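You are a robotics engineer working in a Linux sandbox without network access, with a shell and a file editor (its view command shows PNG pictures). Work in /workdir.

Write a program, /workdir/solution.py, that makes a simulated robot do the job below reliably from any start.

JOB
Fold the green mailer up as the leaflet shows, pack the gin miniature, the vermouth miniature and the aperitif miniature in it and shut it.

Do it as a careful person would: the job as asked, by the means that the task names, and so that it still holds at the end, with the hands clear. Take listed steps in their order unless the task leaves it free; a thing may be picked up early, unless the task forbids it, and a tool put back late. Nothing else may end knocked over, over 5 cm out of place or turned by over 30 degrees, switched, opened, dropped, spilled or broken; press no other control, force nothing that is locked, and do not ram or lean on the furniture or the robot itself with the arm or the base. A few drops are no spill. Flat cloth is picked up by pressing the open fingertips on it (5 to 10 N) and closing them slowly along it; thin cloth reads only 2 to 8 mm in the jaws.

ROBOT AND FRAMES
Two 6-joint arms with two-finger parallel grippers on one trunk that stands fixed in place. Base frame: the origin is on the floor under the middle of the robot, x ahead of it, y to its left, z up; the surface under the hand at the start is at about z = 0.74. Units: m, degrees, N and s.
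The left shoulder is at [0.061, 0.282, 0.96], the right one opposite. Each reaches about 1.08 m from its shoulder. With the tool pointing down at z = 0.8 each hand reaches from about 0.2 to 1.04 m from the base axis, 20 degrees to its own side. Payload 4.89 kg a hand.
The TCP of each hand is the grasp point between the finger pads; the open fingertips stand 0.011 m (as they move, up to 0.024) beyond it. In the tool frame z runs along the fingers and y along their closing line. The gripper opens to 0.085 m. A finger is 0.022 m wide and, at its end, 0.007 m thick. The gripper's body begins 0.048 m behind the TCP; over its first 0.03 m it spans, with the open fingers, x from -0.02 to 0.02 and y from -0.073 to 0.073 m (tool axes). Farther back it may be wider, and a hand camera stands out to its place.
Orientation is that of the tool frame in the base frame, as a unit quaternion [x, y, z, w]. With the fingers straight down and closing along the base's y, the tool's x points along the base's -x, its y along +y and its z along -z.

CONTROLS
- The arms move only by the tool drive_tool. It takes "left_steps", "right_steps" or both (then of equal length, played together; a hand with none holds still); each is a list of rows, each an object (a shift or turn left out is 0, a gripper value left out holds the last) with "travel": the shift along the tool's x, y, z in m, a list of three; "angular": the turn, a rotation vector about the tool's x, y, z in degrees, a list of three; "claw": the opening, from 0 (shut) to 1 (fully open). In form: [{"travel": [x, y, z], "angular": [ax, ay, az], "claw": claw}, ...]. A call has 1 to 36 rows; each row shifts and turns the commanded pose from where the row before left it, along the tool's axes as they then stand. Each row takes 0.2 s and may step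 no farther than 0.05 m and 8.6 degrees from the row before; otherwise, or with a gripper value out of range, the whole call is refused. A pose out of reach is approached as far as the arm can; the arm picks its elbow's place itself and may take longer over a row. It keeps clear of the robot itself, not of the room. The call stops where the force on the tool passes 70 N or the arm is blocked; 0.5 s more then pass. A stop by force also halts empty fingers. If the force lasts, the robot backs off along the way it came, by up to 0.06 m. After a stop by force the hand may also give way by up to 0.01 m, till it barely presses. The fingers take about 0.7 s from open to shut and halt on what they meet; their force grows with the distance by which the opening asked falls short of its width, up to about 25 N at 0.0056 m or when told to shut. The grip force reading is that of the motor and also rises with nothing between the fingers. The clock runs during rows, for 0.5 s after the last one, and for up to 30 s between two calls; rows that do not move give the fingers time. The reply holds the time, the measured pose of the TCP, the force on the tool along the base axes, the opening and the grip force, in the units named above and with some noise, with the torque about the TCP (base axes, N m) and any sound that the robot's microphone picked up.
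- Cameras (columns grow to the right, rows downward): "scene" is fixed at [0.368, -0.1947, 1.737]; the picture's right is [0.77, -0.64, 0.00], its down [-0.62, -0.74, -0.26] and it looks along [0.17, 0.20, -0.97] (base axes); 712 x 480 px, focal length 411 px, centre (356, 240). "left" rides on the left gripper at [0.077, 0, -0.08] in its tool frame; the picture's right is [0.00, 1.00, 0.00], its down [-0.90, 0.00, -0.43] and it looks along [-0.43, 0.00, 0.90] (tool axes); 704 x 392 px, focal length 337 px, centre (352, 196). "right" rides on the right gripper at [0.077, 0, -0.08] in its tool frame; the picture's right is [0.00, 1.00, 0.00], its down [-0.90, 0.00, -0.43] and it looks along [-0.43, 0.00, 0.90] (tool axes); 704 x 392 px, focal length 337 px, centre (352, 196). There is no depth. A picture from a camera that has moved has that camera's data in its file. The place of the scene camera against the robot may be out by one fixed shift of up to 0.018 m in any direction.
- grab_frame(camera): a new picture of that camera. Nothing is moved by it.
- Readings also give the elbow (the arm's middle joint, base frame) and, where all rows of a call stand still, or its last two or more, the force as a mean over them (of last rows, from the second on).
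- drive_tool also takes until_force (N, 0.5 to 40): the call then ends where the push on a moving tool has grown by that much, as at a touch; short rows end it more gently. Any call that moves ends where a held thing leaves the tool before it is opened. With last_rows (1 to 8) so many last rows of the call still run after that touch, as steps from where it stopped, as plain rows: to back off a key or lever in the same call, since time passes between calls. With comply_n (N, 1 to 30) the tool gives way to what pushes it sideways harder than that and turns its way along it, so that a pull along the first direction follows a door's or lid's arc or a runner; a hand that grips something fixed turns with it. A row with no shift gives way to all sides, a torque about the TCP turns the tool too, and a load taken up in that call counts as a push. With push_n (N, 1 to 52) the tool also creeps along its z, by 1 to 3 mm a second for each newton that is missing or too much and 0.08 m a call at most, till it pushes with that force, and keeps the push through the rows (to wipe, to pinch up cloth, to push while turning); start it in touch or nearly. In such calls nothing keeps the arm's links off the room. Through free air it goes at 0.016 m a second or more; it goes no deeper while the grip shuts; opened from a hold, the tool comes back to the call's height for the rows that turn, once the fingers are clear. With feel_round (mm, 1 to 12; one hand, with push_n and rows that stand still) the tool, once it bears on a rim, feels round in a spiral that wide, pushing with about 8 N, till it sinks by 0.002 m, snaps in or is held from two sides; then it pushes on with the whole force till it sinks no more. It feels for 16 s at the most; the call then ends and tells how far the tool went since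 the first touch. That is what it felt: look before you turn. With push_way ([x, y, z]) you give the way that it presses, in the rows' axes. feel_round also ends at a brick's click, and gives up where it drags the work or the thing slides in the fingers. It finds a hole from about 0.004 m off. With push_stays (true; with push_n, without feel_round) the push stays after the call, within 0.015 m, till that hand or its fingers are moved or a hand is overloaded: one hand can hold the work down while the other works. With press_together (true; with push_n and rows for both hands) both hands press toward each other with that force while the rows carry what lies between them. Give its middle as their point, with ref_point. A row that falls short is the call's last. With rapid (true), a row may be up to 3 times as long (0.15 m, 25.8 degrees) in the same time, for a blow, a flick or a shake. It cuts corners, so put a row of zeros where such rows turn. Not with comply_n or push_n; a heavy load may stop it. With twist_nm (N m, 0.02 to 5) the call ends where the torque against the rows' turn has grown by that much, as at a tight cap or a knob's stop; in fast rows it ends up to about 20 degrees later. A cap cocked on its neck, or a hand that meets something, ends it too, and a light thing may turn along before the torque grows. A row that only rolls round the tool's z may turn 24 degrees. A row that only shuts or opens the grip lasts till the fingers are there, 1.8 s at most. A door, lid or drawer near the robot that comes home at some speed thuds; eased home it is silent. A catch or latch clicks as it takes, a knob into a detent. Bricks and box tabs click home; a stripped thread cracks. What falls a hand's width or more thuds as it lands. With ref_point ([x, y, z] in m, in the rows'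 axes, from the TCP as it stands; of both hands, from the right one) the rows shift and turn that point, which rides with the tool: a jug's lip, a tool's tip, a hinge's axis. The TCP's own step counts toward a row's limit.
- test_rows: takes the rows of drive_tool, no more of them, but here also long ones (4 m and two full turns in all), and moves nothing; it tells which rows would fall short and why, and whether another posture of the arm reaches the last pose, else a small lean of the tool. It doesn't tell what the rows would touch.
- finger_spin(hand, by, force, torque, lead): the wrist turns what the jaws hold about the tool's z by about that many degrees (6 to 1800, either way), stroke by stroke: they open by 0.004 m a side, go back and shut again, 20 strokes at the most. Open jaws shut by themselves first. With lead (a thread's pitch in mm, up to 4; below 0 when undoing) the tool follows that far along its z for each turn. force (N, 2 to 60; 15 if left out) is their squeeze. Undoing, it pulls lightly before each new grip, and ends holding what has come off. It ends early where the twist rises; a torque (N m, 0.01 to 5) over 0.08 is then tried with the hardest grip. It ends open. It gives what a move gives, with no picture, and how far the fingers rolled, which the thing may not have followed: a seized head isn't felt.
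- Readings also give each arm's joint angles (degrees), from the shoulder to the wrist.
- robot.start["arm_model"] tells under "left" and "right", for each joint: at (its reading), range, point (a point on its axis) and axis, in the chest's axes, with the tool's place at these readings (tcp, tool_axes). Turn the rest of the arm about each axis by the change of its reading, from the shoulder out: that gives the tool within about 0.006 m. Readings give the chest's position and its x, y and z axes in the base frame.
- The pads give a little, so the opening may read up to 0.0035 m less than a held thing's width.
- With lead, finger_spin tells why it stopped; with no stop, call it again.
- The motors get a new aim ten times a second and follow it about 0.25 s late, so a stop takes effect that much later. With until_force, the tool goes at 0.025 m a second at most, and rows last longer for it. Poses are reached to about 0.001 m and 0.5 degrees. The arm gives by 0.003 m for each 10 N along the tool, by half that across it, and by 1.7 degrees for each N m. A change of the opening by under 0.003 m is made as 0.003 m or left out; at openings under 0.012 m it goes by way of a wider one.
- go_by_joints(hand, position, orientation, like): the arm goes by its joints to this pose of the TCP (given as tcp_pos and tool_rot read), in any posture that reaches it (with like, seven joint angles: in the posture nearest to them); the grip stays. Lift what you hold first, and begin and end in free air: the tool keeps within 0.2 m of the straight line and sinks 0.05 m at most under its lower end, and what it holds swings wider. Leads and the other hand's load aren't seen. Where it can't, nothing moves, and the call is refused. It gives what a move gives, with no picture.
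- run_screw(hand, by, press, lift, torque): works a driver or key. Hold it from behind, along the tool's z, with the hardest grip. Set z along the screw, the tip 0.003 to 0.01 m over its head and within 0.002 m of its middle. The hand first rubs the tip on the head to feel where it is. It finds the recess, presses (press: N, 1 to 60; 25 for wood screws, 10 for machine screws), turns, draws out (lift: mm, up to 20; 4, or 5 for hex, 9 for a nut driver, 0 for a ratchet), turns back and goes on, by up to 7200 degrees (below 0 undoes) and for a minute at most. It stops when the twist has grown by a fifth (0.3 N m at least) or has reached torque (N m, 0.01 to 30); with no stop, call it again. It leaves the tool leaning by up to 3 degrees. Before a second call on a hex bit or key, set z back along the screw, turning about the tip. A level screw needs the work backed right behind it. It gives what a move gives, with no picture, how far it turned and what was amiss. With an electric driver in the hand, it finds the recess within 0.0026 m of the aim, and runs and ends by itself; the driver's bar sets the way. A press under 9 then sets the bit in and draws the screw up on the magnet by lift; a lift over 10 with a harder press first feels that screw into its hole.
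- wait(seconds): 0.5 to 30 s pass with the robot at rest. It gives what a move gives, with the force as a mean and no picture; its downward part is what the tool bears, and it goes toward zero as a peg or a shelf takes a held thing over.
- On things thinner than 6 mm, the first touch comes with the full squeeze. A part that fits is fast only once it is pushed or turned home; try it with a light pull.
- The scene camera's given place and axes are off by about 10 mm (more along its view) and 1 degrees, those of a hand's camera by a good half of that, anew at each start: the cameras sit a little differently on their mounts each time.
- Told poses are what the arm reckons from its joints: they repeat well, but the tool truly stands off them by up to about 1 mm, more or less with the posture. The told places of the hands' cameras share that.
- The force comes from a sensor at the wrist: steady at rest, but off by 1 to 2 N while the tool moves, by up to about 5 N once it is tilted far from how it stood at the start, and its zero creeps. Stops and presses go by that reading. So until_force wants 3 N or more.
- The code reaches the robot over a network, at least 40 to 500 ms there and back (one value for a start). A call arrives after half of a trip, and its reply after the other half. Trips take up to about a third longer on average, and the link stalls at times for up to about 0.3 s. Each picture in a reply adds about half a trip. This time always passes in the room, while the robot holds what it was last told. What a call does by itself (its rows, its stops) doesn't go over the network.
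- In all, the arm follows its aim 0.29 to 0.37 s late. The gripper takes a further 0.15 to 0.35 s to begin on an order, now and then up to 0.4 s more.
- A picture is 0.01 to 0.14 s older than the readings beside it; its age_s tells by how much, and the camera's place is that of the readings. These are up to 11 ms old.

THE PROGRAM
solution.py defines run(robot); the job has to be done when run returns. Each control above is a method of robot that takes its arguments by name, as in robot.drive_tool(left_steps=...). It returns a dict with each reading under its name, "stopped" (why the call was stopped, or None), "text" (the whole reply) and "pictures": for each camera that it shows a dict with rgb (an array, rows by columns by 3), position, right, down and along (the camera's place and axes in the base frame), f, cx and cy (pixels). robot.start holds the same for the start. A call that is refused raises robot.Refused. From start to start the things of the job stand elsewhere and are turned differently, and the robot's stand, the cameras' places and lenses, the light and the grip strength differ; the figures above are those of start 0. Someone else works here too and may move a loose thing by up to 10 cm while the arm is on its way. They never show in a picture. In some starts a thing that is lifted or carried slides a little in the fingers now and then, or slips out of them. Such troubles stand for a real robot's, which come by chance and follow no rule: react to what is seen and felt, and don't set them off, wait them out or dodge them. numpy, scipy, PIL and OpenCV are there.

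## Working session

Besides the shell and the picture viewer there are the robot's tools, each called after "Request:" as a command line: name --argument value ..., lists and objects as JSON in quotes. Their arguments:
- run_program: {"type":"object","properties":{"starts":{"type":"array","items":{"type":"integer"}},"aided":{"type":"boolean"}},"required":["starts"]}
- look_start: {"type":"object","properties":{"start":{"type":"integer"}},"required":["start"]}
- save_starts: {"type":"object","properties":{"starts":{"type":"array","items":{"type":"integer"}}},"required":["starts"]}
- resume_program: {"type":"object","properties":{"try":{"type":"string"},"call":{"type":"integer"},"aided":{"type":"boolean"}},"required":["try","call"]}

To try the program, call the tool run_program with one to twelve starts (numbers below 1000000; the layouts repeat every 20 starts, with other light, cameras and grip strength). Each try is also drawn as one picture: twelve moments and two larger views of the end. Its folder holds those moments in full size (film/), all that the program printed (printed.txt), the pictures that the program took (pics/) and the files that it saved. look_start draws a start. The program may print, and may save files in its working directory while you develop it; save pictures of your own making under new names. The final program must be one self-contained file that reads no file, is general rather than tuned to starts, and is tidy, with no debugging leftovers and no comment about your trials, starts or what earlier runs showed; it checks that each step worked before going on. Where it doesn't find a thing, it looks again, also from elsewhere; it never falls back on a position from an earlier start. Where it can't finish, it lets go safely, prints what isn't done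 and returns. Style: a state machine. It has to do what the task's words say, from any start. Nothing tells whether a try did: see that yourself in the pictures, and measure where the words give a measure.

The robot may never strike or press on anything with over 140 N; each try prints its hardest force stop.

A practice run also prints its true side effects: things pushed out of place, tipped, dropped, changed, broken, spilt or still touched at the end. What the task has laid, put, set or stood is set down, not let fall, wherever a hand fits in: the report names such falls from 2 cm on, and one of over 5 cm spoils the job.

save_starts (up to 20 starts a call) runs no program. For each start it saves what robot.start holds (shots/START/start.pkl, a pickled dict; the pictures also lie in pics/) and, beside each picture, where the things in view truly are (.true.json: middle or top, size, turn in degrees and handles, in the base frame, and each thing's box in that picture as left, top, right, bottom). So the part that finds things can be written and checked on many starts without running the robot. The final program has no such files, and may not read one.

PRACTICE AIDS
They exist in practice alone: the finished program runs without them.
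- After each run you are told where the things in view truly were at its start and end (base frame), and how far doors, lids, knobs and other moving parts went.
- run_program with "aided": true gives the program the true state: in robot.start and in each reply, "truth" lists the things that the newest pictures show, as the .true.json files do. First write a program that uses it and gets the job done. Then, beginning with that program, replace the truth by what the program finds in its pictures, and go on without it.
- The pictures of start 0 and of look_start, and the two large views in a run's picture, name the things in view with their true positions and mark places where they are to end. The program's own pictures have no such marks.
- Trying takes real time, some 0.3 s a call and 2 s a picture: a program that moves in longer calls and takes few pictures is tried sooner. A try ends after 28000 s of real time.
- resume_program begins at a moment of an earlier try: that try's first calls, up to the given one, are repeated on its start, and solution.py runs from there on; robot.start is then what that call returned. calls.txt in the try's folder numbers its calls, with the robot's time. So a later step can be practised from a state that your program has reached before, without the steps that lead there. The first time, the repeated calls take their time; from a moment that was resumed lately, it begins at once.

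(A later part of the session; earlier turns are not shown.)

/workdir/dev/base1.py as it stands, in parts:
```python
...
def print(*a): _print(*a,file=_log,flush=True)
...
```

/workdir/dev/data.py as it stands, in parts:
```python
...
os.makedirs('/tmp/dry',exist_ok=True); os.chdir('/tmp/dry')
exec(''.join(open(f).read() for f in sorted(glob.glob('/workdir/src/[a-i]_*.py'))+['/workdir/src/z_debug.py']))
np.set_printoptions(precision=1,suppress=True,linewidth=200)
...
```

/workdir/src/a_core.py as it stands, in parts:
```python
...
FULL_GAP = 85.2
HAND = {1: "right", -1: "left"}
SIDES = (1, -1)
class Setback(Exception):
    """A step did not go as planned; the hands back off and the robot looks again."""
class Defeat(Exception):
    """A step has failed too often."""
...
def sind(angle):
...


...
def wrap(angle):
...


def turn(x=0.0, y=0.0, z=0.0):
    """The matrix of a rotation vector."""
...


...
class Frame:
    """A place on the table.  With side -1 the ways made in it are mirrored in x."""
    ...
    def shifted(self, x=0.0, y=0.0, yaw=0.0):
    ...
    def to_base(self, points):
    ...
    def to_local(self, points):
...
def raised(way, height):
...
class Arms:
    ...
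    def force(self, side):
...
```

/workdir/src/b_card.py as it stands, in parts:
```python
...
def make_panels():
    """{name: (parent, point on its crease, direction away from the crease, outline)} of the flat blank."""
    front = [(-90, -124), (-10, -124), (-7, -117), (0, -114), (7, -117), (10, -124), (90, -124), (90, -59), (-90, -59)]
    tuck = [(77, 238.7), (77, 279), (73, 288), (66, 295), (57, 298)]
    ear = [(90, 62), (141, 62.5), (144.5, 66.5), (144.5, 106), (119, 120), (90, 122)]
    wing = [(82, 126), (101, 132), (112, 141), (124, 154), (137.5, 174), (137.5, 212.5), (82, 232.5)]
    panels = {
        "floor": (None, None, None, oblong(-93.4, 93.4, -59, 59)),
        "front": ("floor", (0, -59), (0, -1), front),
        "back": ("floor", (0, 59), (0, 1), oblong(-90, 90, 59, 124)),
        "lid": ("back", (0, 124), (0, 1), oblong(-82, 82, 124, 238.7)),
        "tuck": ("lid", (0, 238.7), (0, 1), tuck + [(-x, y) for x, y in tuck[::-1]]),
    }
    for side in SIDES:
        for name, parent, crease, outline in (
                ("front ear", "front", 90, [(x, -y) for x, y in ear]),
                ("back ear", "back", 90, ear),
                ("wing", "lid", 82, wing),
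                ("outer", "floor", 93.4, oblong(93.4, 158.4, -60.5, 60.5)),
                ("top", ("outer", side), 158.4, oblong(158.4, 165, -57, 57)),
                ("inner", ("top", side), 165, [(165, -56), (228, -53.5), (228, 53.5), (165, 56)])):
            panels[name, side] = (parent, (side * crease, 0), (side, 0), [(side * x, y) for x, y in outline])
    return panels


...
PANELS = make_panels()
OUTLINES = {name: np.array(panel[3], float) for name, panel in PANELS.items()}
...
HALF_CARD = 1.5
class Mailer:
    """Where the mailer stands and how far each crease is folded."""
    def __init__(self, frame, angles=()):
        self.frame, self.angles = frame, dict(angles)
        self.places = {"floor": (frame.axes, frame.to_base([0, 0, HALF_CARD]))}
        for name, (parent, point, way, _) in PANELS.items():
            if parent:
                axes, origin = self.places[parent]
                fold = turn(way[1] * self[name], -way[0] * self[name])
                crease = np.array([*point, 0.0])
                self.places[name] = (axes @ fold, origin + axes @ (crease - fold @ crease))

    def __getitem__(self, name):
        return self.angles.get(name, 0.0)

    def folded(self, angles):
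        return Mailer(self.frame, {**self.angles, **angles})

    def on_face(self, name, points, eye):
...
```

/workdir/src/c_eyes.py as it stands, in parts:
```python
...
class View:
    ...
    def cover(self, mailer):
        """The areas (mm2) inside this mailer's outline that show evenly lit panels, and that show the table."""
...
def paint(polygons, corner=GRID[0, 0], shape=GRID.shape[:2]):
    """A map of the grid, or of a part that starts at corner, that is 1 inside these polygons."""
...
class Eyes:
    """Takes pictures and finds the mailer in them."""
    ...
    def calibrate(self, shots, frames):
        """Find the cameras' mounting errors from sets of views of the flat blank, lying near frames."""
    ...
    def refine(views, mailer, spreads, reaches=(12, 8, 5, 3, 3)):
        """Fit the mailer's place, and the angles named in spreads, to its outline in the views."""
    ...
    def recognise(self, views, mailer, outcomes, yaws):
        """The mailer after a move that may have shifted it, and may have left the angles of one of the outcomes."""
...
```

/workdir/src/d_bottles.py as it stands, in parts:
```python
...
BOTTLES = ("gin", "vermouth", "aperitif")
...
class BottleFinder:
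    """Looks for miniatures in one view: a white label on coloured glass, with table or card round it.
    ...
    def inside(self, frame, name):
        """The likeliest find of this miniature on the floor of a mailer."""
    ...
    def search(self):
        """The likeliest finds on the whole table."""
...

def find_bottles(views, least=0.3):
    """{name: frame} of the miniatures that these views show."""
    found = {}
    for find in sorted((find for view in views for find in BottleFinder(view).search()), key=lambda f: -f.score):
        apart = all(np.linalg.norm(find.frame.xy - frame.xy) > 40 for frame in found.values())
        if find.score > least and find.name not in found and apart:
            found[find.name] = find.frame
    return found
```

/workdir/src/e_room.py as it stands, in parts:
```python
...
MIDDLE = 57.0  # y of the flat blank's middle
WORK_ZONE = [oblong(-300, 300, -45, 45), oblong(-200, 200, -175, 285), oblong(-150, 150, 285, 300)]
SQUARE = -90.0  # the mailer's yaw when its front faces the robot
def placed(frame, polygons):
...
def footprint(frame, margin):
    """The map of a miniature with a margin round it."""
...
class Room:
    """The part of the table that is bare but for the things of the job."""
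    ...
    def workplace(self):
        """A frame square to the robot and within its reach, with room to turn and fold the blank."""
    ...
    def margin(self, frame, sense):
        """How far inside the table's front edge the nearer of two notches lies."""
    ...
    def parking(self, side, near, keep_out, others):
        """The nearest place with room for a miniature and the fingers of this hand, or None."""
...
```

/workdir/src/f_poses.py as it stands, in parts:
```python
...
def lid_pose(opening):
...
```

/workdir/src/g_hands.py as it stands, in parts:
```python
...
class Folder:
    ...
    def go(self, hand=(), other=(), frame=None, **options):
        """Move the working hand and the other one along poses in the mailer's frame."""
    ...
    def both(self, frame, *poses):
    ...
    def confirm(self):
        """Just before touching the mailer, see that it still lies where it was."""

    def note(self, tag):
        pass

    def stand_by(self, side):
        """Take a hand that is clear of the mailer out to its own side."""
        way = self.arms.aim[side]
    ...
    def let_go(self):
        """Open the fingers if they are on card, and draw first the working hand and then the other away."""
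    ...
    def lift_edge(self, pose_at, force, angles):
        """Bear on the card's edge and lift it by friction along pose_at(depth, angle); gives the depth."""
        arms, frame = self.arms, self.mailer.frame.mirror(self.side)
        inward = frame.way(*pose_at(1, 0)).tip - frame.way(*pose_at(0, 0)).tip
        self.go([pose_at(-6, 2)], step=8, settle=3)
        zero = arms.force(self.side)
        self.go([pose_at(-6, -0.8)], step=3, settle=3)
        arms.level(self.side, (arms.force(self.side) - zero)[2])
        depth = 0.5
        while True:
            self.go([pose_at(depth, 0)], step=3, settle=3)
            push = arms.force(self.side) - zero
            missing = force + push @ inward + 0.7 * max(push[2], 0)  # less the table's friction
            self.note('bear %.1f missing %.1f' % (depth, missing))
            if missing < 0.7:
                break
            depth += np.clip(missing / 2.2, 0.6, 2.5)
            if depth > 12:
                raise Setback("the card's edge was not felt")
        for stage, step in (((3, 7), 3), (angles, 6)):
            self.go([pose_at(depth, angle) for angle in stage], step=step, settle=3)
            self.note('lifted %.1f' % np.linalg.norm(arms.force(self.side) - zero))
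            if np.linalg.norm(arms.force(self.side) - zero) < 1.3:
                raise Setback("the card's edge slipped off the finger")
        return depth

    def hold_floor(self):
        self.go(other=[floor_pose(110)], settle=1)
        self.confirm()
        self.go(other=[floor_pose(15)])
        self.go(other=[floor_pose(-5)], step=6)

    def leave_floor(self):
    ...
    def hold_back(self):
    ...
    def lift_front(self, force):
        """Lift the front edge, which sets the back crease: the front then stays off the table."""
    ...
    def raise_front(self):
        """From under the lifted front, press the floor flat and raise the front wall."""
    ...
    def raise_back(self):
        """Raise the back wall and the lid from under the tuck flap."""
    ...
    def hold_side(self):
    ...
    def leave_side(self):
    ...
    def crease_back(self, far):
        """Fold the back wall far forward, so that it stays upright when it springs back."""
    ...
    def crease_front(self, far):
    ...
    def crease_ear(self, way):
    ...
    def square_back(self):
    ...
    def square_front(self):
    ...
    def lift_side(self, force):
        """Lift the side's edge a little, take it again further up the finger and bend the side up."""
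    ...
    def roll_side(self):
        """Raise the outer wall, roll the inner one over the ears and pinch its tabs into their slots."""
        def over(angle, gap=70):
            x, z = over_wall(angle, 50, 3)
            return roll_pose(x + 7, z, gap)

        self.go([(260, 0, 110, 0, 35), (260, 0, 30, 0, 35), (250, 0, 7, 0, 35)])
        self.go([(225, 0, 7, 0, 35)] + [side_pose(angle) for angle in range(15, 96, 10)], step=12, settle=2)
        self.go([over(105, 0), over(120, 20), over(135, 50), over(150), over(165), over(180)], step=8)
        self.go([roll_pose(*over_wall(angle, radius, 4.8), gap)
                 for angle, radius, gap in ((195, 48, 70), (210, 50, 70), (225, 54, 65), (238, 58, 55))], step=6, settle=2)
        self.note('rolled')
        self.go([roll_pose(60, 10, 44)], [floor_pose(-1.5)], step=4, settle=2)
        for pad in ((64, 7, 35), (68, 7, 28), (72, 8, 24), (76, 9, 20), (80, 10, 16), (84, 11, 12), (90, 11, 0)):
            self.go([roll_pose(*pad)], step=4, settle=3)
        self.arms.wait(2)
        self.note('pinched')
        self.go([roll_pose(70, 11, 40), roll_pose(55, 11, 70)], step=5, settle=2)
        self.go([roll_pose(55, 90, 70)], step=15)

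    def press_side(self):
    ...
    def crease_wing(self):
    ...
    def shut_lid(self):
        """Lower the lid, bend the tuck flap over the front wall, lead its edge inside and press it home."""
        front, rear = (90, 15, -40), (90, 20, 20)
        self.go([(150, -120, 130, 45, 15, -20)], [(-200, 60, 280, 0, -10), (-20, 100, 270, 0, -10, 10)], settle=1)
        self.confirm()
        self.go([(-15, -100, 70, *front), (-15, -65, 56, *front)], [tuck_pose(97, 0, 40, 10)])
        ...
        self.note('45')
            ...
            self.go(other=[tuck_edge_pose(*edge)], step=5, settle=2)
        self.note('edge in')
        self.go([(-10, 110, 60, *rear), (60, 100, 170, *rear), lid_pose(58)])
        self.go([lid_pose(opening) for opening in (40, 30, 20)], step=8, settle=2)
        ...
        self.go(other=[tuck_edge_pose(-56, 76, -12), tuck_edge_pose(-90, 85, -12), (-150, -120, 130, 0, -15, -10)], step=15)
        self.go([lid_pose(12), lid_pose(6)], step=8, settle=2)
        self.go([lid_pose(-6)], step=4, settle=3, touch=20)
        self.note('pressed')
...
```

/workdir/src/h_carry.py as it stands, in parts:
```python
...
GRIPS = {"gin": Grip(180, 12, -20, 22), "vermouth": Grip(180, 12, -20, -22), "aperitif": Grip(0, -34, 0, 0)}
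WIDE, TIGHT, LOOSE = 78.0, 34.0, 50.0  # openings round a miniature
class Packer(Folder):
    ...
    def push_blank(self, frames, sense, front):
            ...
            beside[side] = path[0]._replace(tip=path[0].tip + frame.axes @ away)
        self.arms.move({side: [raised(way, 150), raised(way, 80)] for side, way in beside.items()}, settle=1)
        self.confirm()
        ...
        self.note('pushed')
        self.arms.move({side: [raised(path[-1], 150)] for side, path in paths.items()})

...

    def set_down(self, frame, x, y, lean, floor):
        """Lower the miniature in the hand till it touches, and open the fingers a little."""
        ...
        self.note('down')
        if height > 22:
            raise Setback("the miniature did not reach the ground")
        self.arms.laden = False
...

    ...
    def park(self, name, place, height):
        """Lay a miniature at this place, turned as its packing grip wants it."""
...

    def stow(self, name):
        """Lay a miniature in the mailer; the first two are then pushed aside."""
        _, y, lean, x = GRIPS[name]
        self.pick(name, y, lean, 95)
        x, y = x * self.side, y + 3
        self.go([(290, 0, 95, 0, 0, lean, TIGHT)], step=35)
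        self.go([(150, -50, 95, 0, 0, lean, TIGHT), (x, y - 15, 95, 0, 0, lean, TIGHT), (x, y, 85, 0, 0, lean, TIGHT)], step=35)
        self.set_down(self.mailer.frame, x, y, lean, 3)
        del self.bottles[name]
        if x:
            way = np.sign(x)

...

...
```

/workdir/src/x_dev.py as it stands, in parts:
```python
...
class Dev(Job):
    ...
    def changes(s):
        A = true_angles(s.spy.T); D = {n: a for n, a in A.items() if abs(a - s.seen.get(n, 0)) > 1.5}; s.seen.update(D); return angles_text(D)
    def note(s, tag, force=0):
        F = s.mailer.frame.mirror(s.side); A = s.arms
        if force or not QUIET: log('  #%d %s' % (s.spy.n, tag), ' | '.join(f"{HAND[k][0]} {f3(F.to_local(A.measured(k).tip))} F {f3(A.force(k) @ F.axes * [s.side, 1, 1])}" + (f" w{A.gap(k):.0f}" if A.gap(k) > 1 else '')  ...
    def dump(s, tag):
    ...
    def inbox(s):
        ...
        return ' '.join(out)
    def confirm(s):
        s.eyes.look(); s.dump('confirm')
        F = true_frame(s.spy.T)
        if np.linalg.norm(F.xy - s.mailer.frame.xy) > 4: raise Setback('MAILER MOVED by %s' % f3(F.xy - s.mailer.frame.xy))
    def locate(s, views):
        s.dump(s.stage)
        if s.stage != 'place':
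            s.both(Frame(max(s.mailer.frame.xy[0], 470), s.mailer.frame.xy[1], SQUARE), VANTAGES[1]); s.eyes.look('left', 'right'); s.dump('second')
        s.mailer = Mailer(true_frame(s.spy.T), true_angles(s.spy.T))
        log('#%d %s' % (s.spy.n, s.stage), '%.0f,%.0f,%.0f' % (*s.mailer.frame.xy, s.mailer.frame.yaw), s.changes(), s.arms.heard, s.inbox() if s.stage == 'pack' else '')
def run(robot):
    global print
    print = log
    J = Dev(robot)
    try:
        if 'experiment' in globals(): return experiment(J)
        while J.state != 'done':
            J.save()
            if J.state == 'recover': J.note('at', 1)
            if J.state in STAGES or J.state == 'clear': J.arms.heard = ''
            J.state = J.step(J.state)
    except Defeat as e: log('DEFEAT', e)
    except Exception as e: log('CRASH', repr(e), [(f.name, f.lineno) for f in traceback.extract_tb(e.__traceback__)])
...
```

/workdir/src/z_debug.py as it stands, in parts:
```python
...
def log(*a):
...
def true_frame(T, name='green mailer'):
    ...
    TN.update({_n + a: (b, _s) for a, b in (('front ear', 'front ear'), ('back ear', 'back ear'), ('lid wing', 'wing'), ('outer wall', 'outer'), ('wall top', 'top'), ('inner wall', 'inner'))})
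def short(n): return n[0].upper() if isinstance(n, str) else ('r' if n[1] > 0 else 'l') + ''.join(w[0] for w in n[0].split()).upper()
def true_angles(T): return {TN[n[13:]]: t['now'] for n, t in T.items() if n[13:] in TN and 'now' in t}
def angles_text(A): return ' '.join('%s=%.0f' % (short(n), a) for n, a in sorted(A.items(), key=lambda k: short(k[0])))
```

```bash
cd /workdir; grep -B5 "rolling the sides" runs/072_start6/log.txt | cut -c1-130; python3 - <<'EOF'
p='src/b_card.py'; s=open(p).read()
s=s.replace('"floor": (None, None, None, oblong','"floor": ("table", (0, 59), (0, -1), oblong')
old=s[s.index('        self.places = {"floor"'):s.index('    def __getitem__')]
s=s.replace(old,'''        self.places = {"table": (frame.axes, frame.to_base([0, 0, HALF_CARD]))}
        for name, (parent, point, way, _) in PANELS.items():
            axes, origin = self.places[parent]
            fold = turn(way[1] * self[name], -way[0] * self[name])
            crease = np.array([*point, 0.0])
            self.places[name] = (axes @ fold, origin + axes @ (crease - fold @ crease))

''')
s=s.replace('''        return Mailer(self.frame, {**self.angles, **angles})
''','''        """This mailer with other angles; a crease whose angle is None counts as untouched."""
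        return Mailer(self.frame, {name: angle for name, angle in {**self.angles, **angles}.items() if angle is not None})
''')
open(p,'w').write(s)

p='src/g_hands.py'; s=open(p).read()
s=s.replace('''        """Just before touching the mailer, see that it still lies where it was."""
''','''        """Just before touching the mailer, see that it still lies where it was."""
        view, = self.eyes.look("scene")
        seen, share = self.eyes.refine([view], self.mailer, {})
        card, table = view.cover(self.mailer)
        if np.linalg.norm(seen.frame.xy - self.mailer.frame.xy) > 5 or (share < 0.5 and table > 0.18 * card):
            raise Setback("the mailer is not where it was")
''')
old=s[s.index('        for stage, step in (((3, 7), 3), (angles, 6)):'):s.index('    def hold_floor')]
s=s.replace(old,'''        for stage, step in (((2, 4), 3), ((7,), 3), (angles, 6)):
            self.go([pose_at(depth, angle) for angle in stage], step=step, settle=3)
            push = arms.force(self.side) - zero
            self.note('lifted %.1f' % np.linalg.norm(push))
            if np.linalg.norm(push) < 1.3:
                raise Setback("the card's edge slipped off the finger")
            if stage is not angles:
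                depth += np.clip((force + push @ inward) / 2.5, -1, 1.5)
        return depth

''')
s=s.replace('''        self.note('edge in')
''','''        self.note('edge in')
''')
s=s.replace('''        self.go([lid_pose(12), lid_pose(6)], step=8, settle=2)
''','''        self.press_lid()

    def press_lid(self):
        self.go([lid_pose(12), lid_pose(6)], step=8, settle=2)
''')
s=s.replace('''        self.go([(260, 0, 110, 0, 35), (260, 0, 30, 0, 35), (250, 0, 7, 0, 35)])
''','''        self.arms.heard = ""
        self.go([(260, 0, 110, 0, 35), (260, 0, 30, 0, 35), (250, 0, 7, 0, 35)])
''')
open(p,'w').write(s)

p='src/h_carry.py'; s=open(p).read()
s=s.replace('[raised(way, 150), raised(way, 80)]','[raised(way, 100), raised(way, 70)]').replace('[raised(path[-1], 150)]','[raised(path[-1], 80)]')
s=s.replace('def set_down(self, frame, x, y, lean, floor):','def set_down(self, frame, x, y, lean, floor, highest=22):')
s=s.replace('''        if height > 22:
''','''        if height > highest:
''')
s=s.replace('''    def stow(self, name):
        """Lay a miniature in the mailer; the first two are then pushed aside."""''','''    def stow(self, name, crowded):
        """Lay a miniature in the mailer, on another if that is crowded; the first two are then pushed aside."""''')
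s=s.replace('x, y = x * self.side, y + 3','x, y = x * self.side, y + (3 if x else 5)')
s=s.replace('''        self.set_down(self.mailer.frame, x, y, lean, 3)
        del self.bottles[name]
        if x:
''','''        self.set_down(self.mailer.frame, x, y, lean, 3, 36 if crowded else 22)
        del self.bottles[name]
        if crowded:
            self.go([(x, y, 80, 0, 0, lean, LOOSE)], step=20)
        elif x:
''')
open(p,'w').write(s)
EOF
cat > src/i_job.py <<'EOF'


# ---------------------------------------------------------------- the job

STAGES = {"place": "laying the blank square", "walls": "raising the front and back walls",
          "upright": "standing the walls upright", "ears": "folding the ears in", "square": "squaring the walls",
          "sides": "rolling the sides in", "pack": "packing the miniatures", "wings": "folding the wings in",
          "lid": "shutting the lid"}
VANTAGES = ((250, 0, 215, 90, 28, 0, FULL_GAP), (230, -70, 240, 55, 22, -10, FULL_GAP),
            (380, -40, 330, 90, 12, 0, FULL_GAP), (330, 40, 300, 150, 0, 0, FULL_GAP), (330, -80, 330, 10, 0, 0, FULL_GAP))
EARS = [(ear, side) for side in SIDES for ear in ("back ear", "front ear")]


def side_angles(side, *angles):
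    return {(name, side): angle for name, angle in zip(("outer", "top", "inner"), angles)}


class Job(Packer):
    """The state machine: each state is a method that names the next one.

    A stage that finds its work undone makes one move and goes to "look", which leads back to it by way of "clear".
    """

    def __init__(self, robot):
        super().__init__(robot)
        self.stage = "place"
        self.room = self.goal = None
        self.outcomes = [{}]  # the angles that the last move may have left
        self.vantage = 0
        self.locked = set()  # the sides whose tabs are home
        self.packed = {}  # the frames of the miniatures in the mailer
        self.attempts = Counter()

    def step(self, state):
        if state in STAGES:
            self.stage = state
        try:
            return getattr(self, state)()
        except (Setback, self.arms.robot.Refused) as setback:
            print(f"Setback while {STAGES[self.stage]}: {setback}")
            return "recover"

    def attempt(self, task, limit, *outcomes):
        """Count a go at this task and note what may come of it; gives the number of earlier goes."""
        self.attempts[task] += 1
        if self.attempts[task] > limit:
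            raise Defeat(f"could not {task}")
        self.outcomes = [*outcomes, {}]
        return self.attempts[task] - 1

    def recover(self):
        self.attempt("get over its setbacks", 40, *self.outcomes[:-1])
        self.let_go()
        return "look" if self.room else "survey"

    def survey(self):
        """Find the flat blank, the cameras' errors, the miniatures and a place to work."""
        earlier = self.attempt("find the flat mailer", 3)
        self.both(Frame(620, 0, SQUARE), VANTAGES[2 + earlier])
        shots, flat = [self.eyes.look()], Mailer(Frame(600, 0, 0))
        frames = [self.eyes.search(shots[0][:1], flat, range(-180, 180, 4)).frame]
        x, y = np.clip(frames[0].shifted(0, MIDDLE).xy, [420, -200], [720, 200])
        for frame, pose in ((Frame(max(x, 540), y, SQUARE), (200, -190, 300, 15, 20, -10)),
                            (Frame(x, y, SQUARE), (190, 0, 220, 120, 10))):
            self.both(frame, pose)
            shots.append(self.eyes.look())
            frames.append(self.eyes.search(shots[-1], flat, frames[0].yaw + np.arange(-12, 13, 4)).frame)
        self.mailer, share = self.eyes.calibrate(shots, frames)
        if share < 0.8:
            self.eyes = Eyes(self.arms.robot)
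            return "survey"
        self.bottles = find_bottles(sum(shots, []))
        self.room = Room([views[0] for views in shots], self.mailer, self.bottles)
        self.goal = self.room.workplace()
        return "clear"

    def look(self):
        """See what the last move has left of the mailer, and where the miniatures are."""
        x, y = self.mailer.frame.xy
        self.both(Frame(np.clip(x, 470, 720), np.clip(y, -150, 150), SQUARE), VANTAGES[self.vantage])
        views = self.eyes.look()
        if not self.locate(views):
            return self.look_elsewhere("make out the mailer")
        if self.stage not in ("wings", "lid"):
            self.count_bottles(views)
        return "clear"

    def look_elsewhere(self, task):
        self.attempt(task, 2 * len(VANTAGES), *self.outcomes[:-1])
        self.vantage = (self.vantage + 1) % len(VANTAGES)
        return "look"

    def locate(self, views):
        swing = 180 if self.stage == "place" else 32
        yaws = self.mailer.frame.yaw + np.arange(-swing, swing + 1, 4)
        mailer, share = self.eyes.recognise(views, self.mailer, self.outcomes, yaws)
        if share > 0.7:
            self.mailer, self.outcomes = mailer, [{}]
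        return share > 0.7

    def count_bottles(self, views):
        """Sort the miniatures into those in the mailer and those on the table."""
        def outside(frame):
            return np.any(abs(self.mailer.frame.to_local(frame.origin)[:2]) > [95, 60]) or len(self.locked) < 2

        self.bottles = find_bottles(views, self.bottles)
        self.bottles = {name: frame for name, frame in self.bottles.items() if outside(frame)}
        if len(self.locked) == 2:
            finder = BottleFinder(views[0], boxed=True)
            for name in BOTTLES:
                find = finder.inside(self.mailer.frame, name)
                if find.name == name and find.score > (0.6 if name in self.bottles else 0.3):
                    self.packed[name] = find.frame
                if name in self.packed:
                    self.bottles.pop(name, None)

    def handy(self, name, frame):
        """Whether the packing grip has room: the camera leans neither over the mailer nor far back."""
        grip = frame.shifted(yaw=GRIPS[name].turn)
        x, y, _ = self.goal.to_local(grip.to_base([0, -130, 0]))
        return abs(x) > 200 and y < 260 and 390 < np.linalg.norm(frame.xy - [60, -420 * np.sign(x)]) < 880

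    def clear(self):
        """Move a miniature that lies in the way, or where it could not be taken for packing."""
        for name in BOTTLES:
            if name not in self.bottles and name not in self.packed:
                return self.look_elsewhere(f"find the {name} miniature")
        self.vantage = 0
        if self.stage == "place":
            route = self.room.route(self.mailer.frame, self.goal)
            swept = paint([part for frame in route for part in placed(frame, OUTLINES.values())])
            keep_out = cv2.dilate(swept, np.ones((7, 7))) | paint(placed(self.goal, WORK_ZONE))
            in_use = keep_out
        else:
            keep_out = paint(placed(self.mailer.frame, WORK_ZONE))
            in_use = cv2.erode(keep_out, np.ones((13, 13)))
        for name, frame in self.bottles.items():
            if (footprint(frame, 0) & in_use).any() or not self.handy(name, frame):
                others = [other for key, other in self.bottles.items() if key != name]
                own = 1 if frame.xy[1] < self.goal.xy[1] else -1
                for self.side in (own, -own):
                    place = self.room.parking(self.side, frame.xy, keep_out, others)
                    if place:
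                        self.attempt(f"move the {name} miniature out of the way", 8)
                        self.stand_by(-self.side)
                        self.park(name, place, 45)
                        return "look"
        return self.stage

    def place(self):
        x, y, _ = self.goal.to_local(self.mailer.frame.origin)
        need = wrap(self.goal.yaw - self.mailer.frame.yaw)
        if abs(x) < 18 and -8 < y < 9 and abs(need) < 4:
            return "walls"
        self.attempt("lay the blank square", 14)
        sense = 1 if need > 0 else -1
        route = self.room.route(self.mailer.frame, self.goal.shifted(0, -np.clip(y, -5, 3), 1.5 * sense))
        if self.room.margin(route[0], sense) < min(20, self.room.margin(route[0], -sense)):
            route, sense = [frame for frame in route if frame.yaw == route[0].yaw], -sense
        self.push_blank(route, sense, self.room.front)
        return "look"

    def walls(self):
        if min(self.mailer["front"], self.mailer["back"]) > 25:
            self.mailer = self.mailer.folded({"floor": None})
            return "upright"
        tilted = self.mailer["floor"] > 7
        earlier = self.attempt("raise the front and back walls", 12, {"floor": 0, "front": 45, "back": 38},
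                               {"floor": 12, "back": 12}, {"floor": 12, "front": 45, "back": 12})
        self.side = SIDES[earlier // 2 % 2]
        self.hold_back()
        if not tilted:
            self.lift_front((8, 9, 7)[earlier % 3])
        self.raise_front()
        self.raise_back()
        return "look"

    def upright(self):
        low = [wall for wall in ("back", "front") if self.mailer[wall] < 81]
        if not low:
            return "ears"
        earlier = self.attempt("stand the walls upright", 5, {"front": 87, "back": 87, **dict.fromkeys(EARS, -12)})
        self.side = 1
        self.hold_side()
        if "back" in low:
            self.crease_back(153 + 2 * earlier)
        if "front" in low:
            self.crease_front(154 + 2 * earlier)
        self.leave_side()
        return "look"

    def ears(self):
        for self.side in SIDES:
            open_ears = [ear for ear in EARS if ear[1] == self.side and self.mailer[ear] < 65]
            if open_ears:
                self.attempt(f"fold the {HAND[self.side]} ears in", 4, {"front": 80, "back": 80, **dict.fromkeys(open_ears, 85)})
                self.hold_floor()
                for ear, _ in open_ears:
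                    self.crease_ear(1 if ear == "back ear" else -1)
                self.leave_floor()
                return "look"
        return "square"

    def square(self):
        earlier = self.attempts["square the walls"]
        if min(self.mailer["front"], self.mailer["back"]) > 86 - 2 * earlier:
            return "sides"
        self.attempt("square the walls", 5, {"front": 88, "back": 88})
        self.side = 1
        self.hold_floor()
        self.square_back()
        self.square_front()
        self.leave_floor()
        return "look"

    def side_is_home(self):
        """Whether the outer wall stands, with the inner one behind it and both tabs heard to take."""
        outer, top, inner = (self.mailer[crease] for crease in side_angles(self.side, 0, 0, 0))
        clicked = self.arms.heard.count("click") >= 2 or self.attempts[f"roll the {HAND[self.side]} side in"] > 1
        return abs(outer - 90) < 6 and top + inner > 140 and clicked

    def sides(self):
        for self.side in SIDES:
            if self.side_is_home():
                self.locked.add(self.side)
            if self.side in self.locked:
                ears = {ear: 90 for ear in EARS if ear[1] == self.side}
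                self.mailer = self.mailer.folded({**side_angles(self.side, 90, 90, 90), **ears})
                continue
            outer, top, inner = np.cumsum([self.mailer[crease] for crease in side_angles(self.side, 0, 0, 0)])
            if 65 * sind(outer) + 6.6 * sind(top) + 63 * sind(inner) < 15 and outer < 30:
                earlier = self.attempt(f"lift the {HAND[self.side]} side", 12, side_angles(self.side, 1, 17, 2))
                self.hold_floor()
                self.lift_side((6.5, 7.5, 5.5)[earlier % 3])
            else:
                self.attempt(f"roll the {HAND[self.side]} side in", 4,
                             side_angles(self.side, 90, 90, 90), side_angles(self.side, 45, 45, 60))
                self.hold_floor()
                self.roll_side()
                self.press_side()
            self.leave_floor()
            return "look"
        return "pack"

    def crowded(self):
        """Whether a miniature in the mailer lies elsewhere than it was meant to."""
        places = {name: self.mailer.frame.to_local(frame.origin) for name, frame in self.packed.items()}
        return any(abs(x - 51 * np.sign(GRIPS[name].x)) > 9 or abs(y) > 14 for name, (x, y, _) in places.items())

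    def pack(self):
        for name in BOTTLES:
            if name not in self.packed:
                self.attempt(f"pack the {name} miniature", 6)
                self.side = 1 if self.bottles[name].xy[1] < self.goal.xy[1] else -1
                self.go([(290, -20, 170, 0, 10)], [(-290, -20, 200, -45, -15)])
                self.stow(name, self.crowded())
                return "look"
        return "wings"

    def wings(self):
        for self.side in SIDES:
            if self.mailer["wing", self.side] < 86 - 4 * self.attempts[f"fold the {HAND[self.side]} wing in"]:
                self.attempt(f"fold the {HAND[self.side]} wing in", 4, {("wing", self.side): 90})
                self.crease_wing()
                return "look"
        return "lid"

    def lid(self):
        if self.mailer["lid"] > 86 and self.mailer["tuck"] > 70:
            return "done"
        self.attempt("shut the lid", 4, {"lid": 91, "tuck": 88}, {"lid": 72, "tuck": 100}, {"lid": 50, "tuck": 45},
                     {"lid": 20, "tuck": 0})
        self.side = 1
        if self.mailer["lid"] > 62 and self.mailer["tuck"] > 70:
            self.go([(150, 0, 170, 90, 22), lid_pose(45), lid_pose(30)], step=25)
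            self.press_lid()
        else:
            self.shut_lid()
        return "look"
EOF
cat > src/j_run.py <<'EOF'


def run(robot):
    job, state = Job(robot), "survey"
    try:
        while state != "done":
            state = job.step(state)
    except Defeat as defeat:
        job.let_go()
        undone = list(STAGES.values())[list(STAGES).index(job.stage):]
        print(f"Gave up: {defeat}.  Not done: {', '.join(undone)}.")
    else:
        print("The mailer is folded, packed and shut.")
EOF
python3 - <<'EOF'
p='/workdir/src/d_bottles.py'; s=open(p).read()
old=s[s.index('def find_bottles'):]
s=s.replace(old,'''def find_bottles(views, known=()):
    """{name: frame} of the miniatures in these views; only a clear find overrules a known frame."""
    found = {}
    for find in sorted((find for view in views for find in BottleFinder(view).search()), key=lambda f: -f.score):
        apart = all(np.linalg.norm(find.frame.xy - frame.xy) > 40 for frame in found.values())
        if find.score > (0.65 if find.name in known else 0.3) and find.name not in found and apart:
            found[find.name] = find.frame
    return {**dict(known), **found}
''')
open(p,'w').write(s)

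p='/workdir/src/x_dev.py'; s=open(p).read()
old=s[s.index('    def confirm(s):'):s.index('def run(robot):')]
s=s.replace(old,'''    def confirm(s):
        try: super().confirm()
        except Setback: s.dump('confirm'); raise
    def locate(s, views):
        s.dump(s.stage); before = s.mailer; moved = {n for o in s.outcomes for n in o}
        ok = super().locate(views); m = s.mailer; T = s.spy.T
        line = '#%d %s%s %.0f,%.0f,%.0f ' % (s.spy.n, s.stage, '' if ok else ' POOR', *m.frame.xy, m.frame.yaw) + angles_text({n: a for n, a in m.angles.items() if abs(a - before[n]) > 2.5})
        if 'green mailer' in T:
            F = true_frame(T); d = F.to_local(m.frame.origin); line += ' || err %.1f,%.1f,%.1f ' % (*d[:2], wrap(m.frame.yaw - F.yaw)) + s.changes() + ' ' + (s.inbox() if s.stage == 'pack' else '')
        log(line, s.arms.heard if s.stage == 'sides' else '')
        return ok
    def count_bottles(s, views):
        before = dict(s.bottles), dict(s.packed); super().count_bottles(views)
        out = ['%s->%.0f,%.0f,%.0f' % (n, *f.xy, f.yaw) for n, f in s.bottles.items() if n not in before[0] or np.linalg.norm(f.xy - before[0][n].xy) > 10]
        out += ['%s in %.0f,%.0f/%.0f' % (n, *s.mailer.frame.to_local(f.origin)[:2], wrap(f.yaw - s.mailer.frame.yaw)) for n, f in s.packed.items() if n not in before[1]]
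        if out: log('   ', *out)
''')
s=s.replace("            if J.state in STAGES or J.state == 'clear': J.arms.heard = ''\n","")
s=s.replace("s.changes(), A.heard)","s.changes(), A.heard if tag in ('pinched', 'pressed') else '')")
s=s.replace("    def note(s, tag, force=0):\n","    def note(s, tag, force=0):\n        if not s.mailer: return\n")
s=s.replace("except Defeat as e: log('DEFEAT', e)","except Defeat as e: log('DEFEAT', e); J.let_go()")
open(p,'w').write(s)
p='/workdir/src/z_debug.py'; s=open(p).read()
s=s.replace("def short(n): return n[0].upper()","def short(n): return 'tilt' if n == 'floor' else n[0].upper()")
open(p,'w').write(s)
EOF
dev/mk
```

```text
  #319 bear 0.5 missing 5.1 l 241.6,-0.0,1.6 F -0.3,-0.7,0.1 | r -42.6,-9.2,3.8 F -2.2,-4.8,24.8  
  #320 bear 2.8 missing 4.9 l 239.5,0.2,1.8 F -0.0,-0.5,1.2 | r -42.6,-9.2,3.8 F -2.3,-4.4,24.6  
  #321 bear 5.1 missing -1.0 l 239.4,0.3,2.0 F 6.1,-0.8,1.5 | r -42.6,-9.1,3.8 F -2.6,-4.2,25.2  
  #322 lifted 5.0 l 237.5,0.6,17.9 F 4.3,-0.9,0.5 | r -42.6,-9.0,3.8 F -2.8,-4.1,25.0 lI=4 lO=3 lT=4 
  #323 lifted 1.0 l 232.3,0.5,30.9 F -0.3,-0.1,0.7 | r -42.6,-9.0,3.8 F -2.1,-3.7,24.9 lI=0 lO=-0 lT=0 
Setback while rolling the sides in: the card's edge slipped off the finger
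```

Request:
run_program --starts '[8]' --aided true

```text
start 8: the program ran to its end; ended at 936 s after 477 calls; force stops 0; side effects: none; picture: runs/073_start8/film.png
truly, at the start (base frame, m): green mailer middle [0.54, 0.036, 0.742], turned -128.0 degrees; gin miniature middle [0.663, 0.4, 0.75], turned -123.0 degrees; green mailer inside top [0.543, 0.033, 0.743], turned -128.0 degrees; vermouth miniature middle [0.771, 0.399, 0.75], turned 171.0 degrees; aperitif miniature middle [0.623, -0.275, 0.75], turned -122.0 degrees; green mailer right lid wing middle [0.617, -0.161, 0.742], turned to -0.0 degrees (shut 90.0, open 0.0); green mailer right back ear middle [0.539, -0.112, 0.742], turned to -0.0 degrees (shut 90.0, open 0.0); green mailer lid middle [0.682, -0.077, 0.742], turned to 0.0 degrees (shut 90.0, open 0.0); green mailer back wall middle [0.612, -0.021, 0.742], turned to -0.1 degrees (shut 90.0, open 0.0); green mailer tuck flap middle [0.75, -0.13, 0.741], turned to 0.0 degrees (shut 90.0, open 0.0); green mailer right outer wall middle [0.462, -0.063, 0.742], turned to -0.0 degrees (shut 90.0, open 0.0); green mailer right wall top middle [0.44, -0.092, 0.742], turned to -0.0 degrees (shut 90.0, open 0.0); green mailer right inner wall middle [0.418, -0.119, 0.742], turned to -0.0 degrees (shut 90.0, open 0.0); green mailer left lid wing middle [0.749, 0.006, 0.742], turned to -0.0 degrees (shut 90.0, open 0.0); green mailer left back ear middle [0.683, 0.071, 0.742], turned to -0.0 degrees (shut 90.0, open 0.0); green mailer right front ear middle [0.397, 0.0, 0.742], turned to -0.0 degrees (shut 90.0, open 0.0)
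truly, at the end (base frame, m): green mailer middle [0.563, 0.001, 0.741], turned -89.0 degrees; gin miniature middle [0.663, 0.4, 0.75], turned -123.0 degrees; green mailer inside top [0.567, 0.001, 0.743], turned -89.0 degrees; vermouth miniature middle [0.771, 0.399, 0.75], turned 171.0 degrees; aperitif miniature middle [0.678, -0.264, 0.75], turned -89.0 degrees; copper tray middle [0.595, 0.595, 0.751], turned -90.0 degrees; garnish platter middle [0.68, -0.685, 0.745], turned -90.0 degrees
truly, parts that move: green mailer right lid wing turns from 90 (shut) to 0 (open) degrees: -0 at the start, -0 to 0.2 on the way, 0.1 at the end; green mailer right back ear turns from 90 (shut) to 0 (open) degrees: -0 at the start, -27.8 to 158.2 on the way, 95.1 at the end; green mailer lid turns from 90 (shut) to 0 (open) degrees: 0 at the start, -0.1 to 14.9 on the way, 0.5 at the end; green mailer back wall turns from 90 (shut) to 0 (open) degrees: -0.1 at the start, -0.1 to 147.9 on the way, 80 at the end; green mailer tuck flap turns from 90 (shut) to 0 (open) degrees: 0 at the start, 0 to 1.8 on the way, 0.9 at the end; green mailer right outer wall turns from 90 (shut) to 0 (open) degrees: -0 at the start, -0 to 90 on the way, 4.6 at the end; green mailer right wall top turns from 90 (shut) to 0 (open) degrees: -0 at the start, -0 to 139.8 on the way, 126.4 at the end; green mailer right inner wall turns from 90 (shut) to 0 (open) degrees: -0 at the start, -0 to 111.1 on the way, 53.8 at the end
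```

```bash
cd /workdir; dev/LL 073 200
```

```text
== 073_start8
#29 place 539,36,-128  || err 0.3,-0.5,-0.4   
#39 place 548,0,-91  || err -0.2,-0.9,-0.5   
#66 walls 555,0,-89 B=38 F=43 || err -0.4,0.2,0.4 B=37 rO=0  
#88 upright 557,1,-88 B=87 F=88 lBE=-13 lFE=-11 rBE=-13 rFE=-10 || err -0.5,-0.2,-0.1 F=87 lFE=-10 rBE=-12 rFE=-10  
#103 ears 557,2,-88 B=79 F=80 rBE=88 rFE=88 || err 0.2,-0.7,-0.3 F=79 rFE=87  
#118 ears 558,2,-88 lBE=86 lFE=83 || err -0.9,-0.4,-0.3 F=80 lFE=85  
#133 square 558,2,-88 B=89 F=87 || err 0.1,-0.4,-0.3 B=88 F=86  
#156 sides 558,2,-88 rT=17 || err -0.4,-0.7,-0.3 rT=18  
#186 sides 559,2,-88 rI=70 rO=41 rT=46 || err -0.6,0.4,-0.0 rFE=87 rI=65 rO=40 rT=48  
#214 sides 559,2,-88 B=81 F=82 rI=60 rO=4 rT=110 || err -0.5,-0.6,-0.2   
#242 sides 560,2,-88 rT=123 || err -0.5,-0.3,-0.3   
Setback while rolling the sides in: the card's edge was not felt
#263 sides 560,3,-88  || err -0.8,0.1,-0.5   
Setback while rolling the sides in: the card's edge was not felt
#285 sides 560,3,-89  || err -0.6,-0.6,0.5   
Setback while rolling the sides in: the card's edge was not felt
#306 sides 561,2,-89  || err -0.5,-0.4,0.4   
Setback while rolling the sides in: the card's edge was not felt
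#327 sides 561,2,-89  || err -0.4,-0.1,0.3   
Setback while rolling the sides in: the card's edge was not felt
#348 sides 561,2,-89  || err -0.1,0.1,0.2   
Setback while rolling the sides in: the card's edge was not felt
#369 sides 562,2,-89  || err -0.2,-0.3,0.2   
Setback while rolling the sides in: the card's edge was not felt
#390 sides 562,2,-89  || err -0.4,-0.4,0.0   
Setback while rolling the sides in: the card's edge was not felt
#411 sides 562,2,-89  || err -0.2,0.1,-0.1   
Setback while rolling the sides in: the card's edge was not felt
#432 sides 562,2,-89  || err -0.1,-0.6,-0.1   
Setback while rolling the sides in: the card's edge was not felt
#453 sides 562,2,-89  || err -1.0,-0.5,-0.2   
Setback while rolling the sides in: the card's edge was not felt
#474 sides 563,2,-89  || err -0.8,0.0,-0.3   
DEFEAT could not lift the right side
END sides t=936 {'find the flat mailer': 1, 'move the aperitif miniature out of the way': 1, 'lay the blank square': 1, 'raise the front and back walls': 1, 'stand the walls upright': 1, 'fold the rig
```

```bash
cd /workdir; sed -n '/^#133/,/^#242/p' runs/073_start8/log.txt | cut -c1-190; echo; grep -h -E "rolled|pinched|pressed" runs/07[02]_start*/log.txt | grep -v "L=" | cut -c1-170 | head -36
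```

```text
#133 square 558,2,-88 B=89 F=87 || err 0.1,-0.4,-0.3 B=88 F=86  
  #141 bear 0.5 missing 6.9 r 240.2,-1.9,-0.3 F 0.5,0.9,1.8 | l -45.0,-7.0,3.8 F -2.0,-5.8,24.2  
  #142 bear 3.0 missing 1.0 r 239.4,-1.3,-0.4 F 7.0,0.2,2.7 | l -45.0,-7.0,3.8 F -2.2,-5.5,23.9  
  #143 bear 3.6 missing 1.4 r 239.4,-1.2,-0.4 F 6.6,0.3,2.6 | l -45.1,-6.9,3.8 F -2.4,-5.7,24.0  
  #144 bear 4.2 missing -1.0 r 239.4,-1.3,-0.3 F 8.7,2.4,2.2 | l -45.1,-6.9,3.8 F -2.4,-5.6,23.8  
  #145 lifted 8.3 r 238.9,-1.0,8.4 F 8.5,-0.1,0.1 | l -45.2,-6.7,3.8 F -2.9,-5.2,23.9 rI=2 rT=2 
  #146 lifted 4.4 r 238.2,-1.4,15.2 F 4.3,1.5,1.0 | l -45.2,-6.6,3.8 F -2.5,-5.4,23.9 rI=4 rO=2 rT=4 
  #147 lifted 6.8 r 233.9,-1.4,28.9 F 6.7,2.0,2.0 | l -45.2,-6.6,3.8 F -2.5,-4.7,23.8 rI=11 rT=11 
  #148 first r 233.9,-1.6,28.9 F 6.8,2.0,1.8 | l -45.1,-6.5,3.8 F -2.7,-4.9,24.1  
  #149 let go r 243.0,-1.4,0.7 F -0.4,0.1,0.5 | l -45.1,-6.5,3.8 F -2.7,-4.6,24.0 rI=1 rO=1 rT=1 
  #150 second r 190.2,-1.5,79.3 F 1.2,0.1,-0.3 | l -45.2,-6.3,3.8 F -2.7,-4.6,23.7 rI=15 rO=15 rT=44 
  #151 left r 256.0,-1.3,109.8 F -0.5,-0.1,0.4 | l -45.2,-6.3,3.8 F -2.6,-4.2,23.2 rI=2 
#156 sides 558,2,-88 rT=17 || err -0.4,-0.7,-0.3 rT=18  
  #164 rolled r 83.3,-1.9,19.3 F -1.2,0.5,1.6 w56 | l -45.4,-6.4,3.8 F -2.4,-5.1,23.7 rBE=89 rFE=89 rI=72 rO=88 rT=76 
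  #174 pinched r 90.9,-0.2,10.5 F 1.6,-0.4,-2.3 w9 | l -45.3,-6.4,4.1 F -2.4,-0.9,14.6 rI=111 rO=90 rT=69 
  #179 pressed r 87.2,-0.2,69.4 F -1.0,-3.7,25.9 | l -44.9,-6.4,4.2 F -0.7,0.9,13.5 rBE=87 rI=74 rO=38 rT=50 
#186 sides 559,2,-88 rI=70 rO=41 rT=46 || err -0.6,0.4,-0.0 rFE=87 rI=65 rO=40 rT=48  
  #194 rolled r 82.2,-1.5,20.9 F -0.3,-1.0,1.8 w55 | l -45.1,-7.1,3.6 F -2.3,-4.5,22.0 B=80 F=82 rBE=104 rFE=105 rI=29 rO=8 rT=137 
  #203 pinched r 89.3,-1.5,11.5 F -1.3,-0.7,1.3 w3 | l -45.1,-7.1,3.7 F -0.3,-1.1,14.5 rBE=90 rFE=91 rI=57 rO=1 rT=125 
  #208 pressed r 87.6,-1.3,58.2 F -0.9,-0.4,0.2 | l -45.0,-7.0,3.7 F -0.6,-0.9,14.7 rBE=94 rFE=94 rI=54 rO=4 rT=126 
#214 sides 559,2,-88 B=81 F=82 rI=60 rO=4 rT=110 || err -0.5,-0.6,-0.2   
  #222 rolled r 81.4,-2.5,19.9 F -1.2,-0.3,0.7 w54 | l -44.7,-7.5,3.8 F -1.9,-4.6,21.6  
  #231 pinched r 89.0,-1.9,11.1 F 0.2,0.5,0.3 w3 | l -44.7,-7.3,4.0 F -1.5,-1.4,14.4 rBE=92 rFE=92 rI=57 
  #236 pressed r 86.8,-2.3,58.3 F -0.8,0.3,1.6 | l -44.6,-7.0,4.1 F -1.6,-1.2,14.2 F=81 rBE=95 rFE=95 rI=54 
#242 sides 560,2,-88 rT=123 || err -0.5,-0.3,-0.3   

  #221 rolled r 82.4,-0.7,20.5 F -0.9,-0.0,2.0 w56 | l -46.5,-9.1,3.5 F -1.7,-3.2,21.2 F=87 rFE=89 rI=47 rO=89 rT=98 
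  #230 pinched r 91.2,-1.1,10.5 F 2.3,0.9,-2.6 w9 | l -46.1,-8.4,3.5 F -1.3,-1.4,14.2 rI=109 rT=71 
  #235 pressed r 87.2,0.9,67.5 F -1.0,-2.3,22.9 | l -46.2,-8.4,3.5 F -0.8,-0.3,13.4 rI=86 rT=94 heard: click, click
  #273 rolled l 82.8,-2.7,19.7 F -0.7,-1.0,1.5 w56 | r -45.9,-9.0,4.1 F -0.1,-3.1,22.7 lBE=89 lFE=89 lI=48 lO=89 lT=98 
  #284 pinched l 90.6,-0.4,11.0 F 1.2,-1.0,0.1 w9 | r -44.4,-7.4,3.9 F 0.2,-1.1,14.9 lI=100 lT=80 
  #289 pressed l 87.4,-0.4,67.7 F 0.5,-3.0,23.4 | r -44.4,-7.4,3.9 F 0.8,-0.3,14.2 F=89 lI=87 lO=90 lT=93 heard: click, click
  #191 rolled r 81.8,-1.3,19.6 F -0.6,0.9,1.6 w56 | l -45.4,-6.6,3.4 F -1.0,-3.5,20.0 rBE=90 rFE=90 rI=46 rO=90 rT=99 
  #200 pinched r 90.0,-1.0,9.8 F 2.6,1.9,-2.5 w9 | l -45.7,-6.5,3.6 F -0.1,-0.5,12.7 rI=110 rT=70 
  #205 pressed r 86.7,-1.4,67.2 F -0.5,-3.5,23.2 | l -45.6,-6.4,3.6 F 0.5,1.1,11.6 rI=86 rT=95 heard: click, click
  #244 rolled l 82.7,0.1,19.8 F -0.9,-0.0,3.1 w56 | r -45.0,-9.0,3.6 F -1.3,-3.5,22.2 lBE=90 lFE=90 lI=46 lO=90 lT=99 
  #254 pinched l 90.6,0.1,11.9 F 0.7,0.4,4.7 w9 | r -45.2,-8.3,3.5 F 0.1,-3.6,14.6 lI=99 lT=81 heard: click, click
  #259 pressed l 87.0,-0.4,67.2 F -0.5,-3.6,22.7 | r -45.2,-8.1,3.5 F 0.4,-2.1,14.1 F=89 lI=86 lT=93 heard: click, click
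  #245 rolled r 83.0,0.3,20.5 F -0.7,0.3,2.1 w56 | l -45.0,-6.1,3.9 F -1.2,-3.6,23.2 rBE=90 rFE=89 rI=53 rO=89 rT=94 
  #256 pinched r 90.1,-0.6,11.4 F 2.1,0.3,0.8 w9 | l -44.9,-7.0,3.9 F -0.2,-1.9,14.9 rI=100 rT=81 heard: click, click
  #261 pressed r 87.1,-0.3,67.9 F -0.0,-4.1,23.7 | l -44.9,-6.7,4.0 F 0.1,-0.1,13.9 B=88 rI=86 rT=94 heard: click, click
  #299 rolled l 83.0,-0.2,19.6 F -1.3,-0.2,1.5 w55 | r -45.5,-7.9,4.0 F -0.9,-3.1,22.4 lBE=90 lFE=90 lI=47 lO=90 lT=100 
  #309 pinched l 90.9,-0.3,10.5 F 2.7,1.1,-0.2 w10 | r -45.4,-7.0,4.1 F -0.0,-1.8,15.2 lI=109 lT=71 
  #314 pressed l 87.0,-0.1,68.0 F -0.1,-2.4,24.8 | r -45.2,-6.9,4.1 F 0.1,-0.8,14.5 lI=86 lT=94 heard: click, click
  #267 rolled r 84.2,-0.9,20.5 F 0.2,-0.5,0.9 w55 | l -45.1,-8.1,3.7 F -0.9,-4.5,18.6 rBE=89 rFE=89 rI=59 rO=88 rT=90 
  #278 pinched r 90.2,0.8,11.7 F 1.2,-0.7,-0.5 w9 | l -45.2,-7.0,4.0 F 0.2,-0.3,12.4 rI=100 rO=90 rT=80 heard: click, click
  #283 pressed r 87.4,0.7,68.2 F 0.1,-3.7,21.1 | l -45.2,-6.9,4.0 F 0.3,0.2,12.6 rI=88 rT=92 heard: click, click
  #328 rolled l 82.3,0.3,18.8 F -1.4,-0.4,2.5 w55 | r -45.3,-7.3,3.9 F -1.4,-4.4,19.7 lBE=90 lFE=90 lI=47 lO=90 lT=100 
  #338 pinched l 90.4,0.4,11.1 F 1.1,-1.1,0.4 w9 | r -45.3,-6.5,3.9 F -1.2,-0.4,11.6 lI=110 lT=70 
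  #343 pressed l 86.7,0.2,68.1 F -1.5,-4.3,22.3 | r -45.2,-6.4,4.0 F -0.9,0.6,11.1 F=89 lI=87 lT=93 heard: click, click
  #286 rolled r 80.4,-1.9,19.6 F -1.5,0.0,1.0 w55 | l -47.7,-8.0,4.0 F -0.2,-5.0,21.6 B=85 rBE=90 rFE=90 rI=53 rO=90 rT=92 
  #295 pinched r 90.1,-1.4,9.3 F 6.0,-0.7,-2.4 w9 | l -48.5,-7.5,4.2 F -2.4,-2.5,14.6 rI=109 rT=71 
  #300 pressed r 84.0,-1.1,65.9 F -3.4,-1.6,19.6 | l -48.3,-7.5,4.1 F -1.3,-1.6,13.8 B=88 rI=86 rT=95 heard: click, click
  #370 rolled l 82.1,-2.0,20.0 F -1.5,-0.7,2.3 w55 | r -45.5,-8.5,3.7 F -2.3,-4.2,22.7 lBE=90 lFE=90 lI=46 lO=90 lT=100 
  #379 pinched l 90.8,-2.0,9.9 F 2.0,1.3,-1.5 w9 | r -45.1,-8.1,4.0 F -1.2,-2.5,14.0 lI=110 lT=71 
  #384 pressed l 86.2,-2.2,67.9 F -0.3,-5.4,26.5 | r -45.3,-7.8,4.0 F -1.1,-0.6,13.0 F=89 lI=86 lT=94 heard: click, click
  #207 rolled r 83.9,0.7,21.5 F -0.8,0.3,3.2 w56 | l -45.4,-5.5,3.1 F -1.2,-3.5,21.2 rBE=90 rFE=89 rI=50 rO=89 rT=97 
  #216 pinched r 91.8,0.3,11.4 F 2.4,-0.5,-1.4 w9 | l -45.3,-5.2,3.1 F 0.2,-0.6,12.1 rI=109 rT=71 
  #221 pressed r 88.6,0.0,68.9 F -1.1,-6.1,23.5 | l -45.3,-5.0,3.1 F 0.2,0.9,11.1 rI=88 rT=92 heard: click, click
  #265 rolled l 82.5,2.0,18.3 F -0.5,0.6,1.6 w55 | r -47.0,-6.9,4.7 F -1.3,-3.6,22.2 lFE=89 lI=57 lO=88 lT=91 
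  #274 pinched l 90.6,1.8,8.7 F -0.2,1.0,-1.1 w9 | r -46.9,-6.6,4.6 F -0.7,-1.9,15.7 lI=110 lT=70 
  #279 pressed l 87.1,1.8,67.2 F -0.7,-2.1,25.0 | r -46.8,-6.5,4.6 F -0.3,-0.4,14.7 lI=86 lO=90 lT=94 heard: click, click
```

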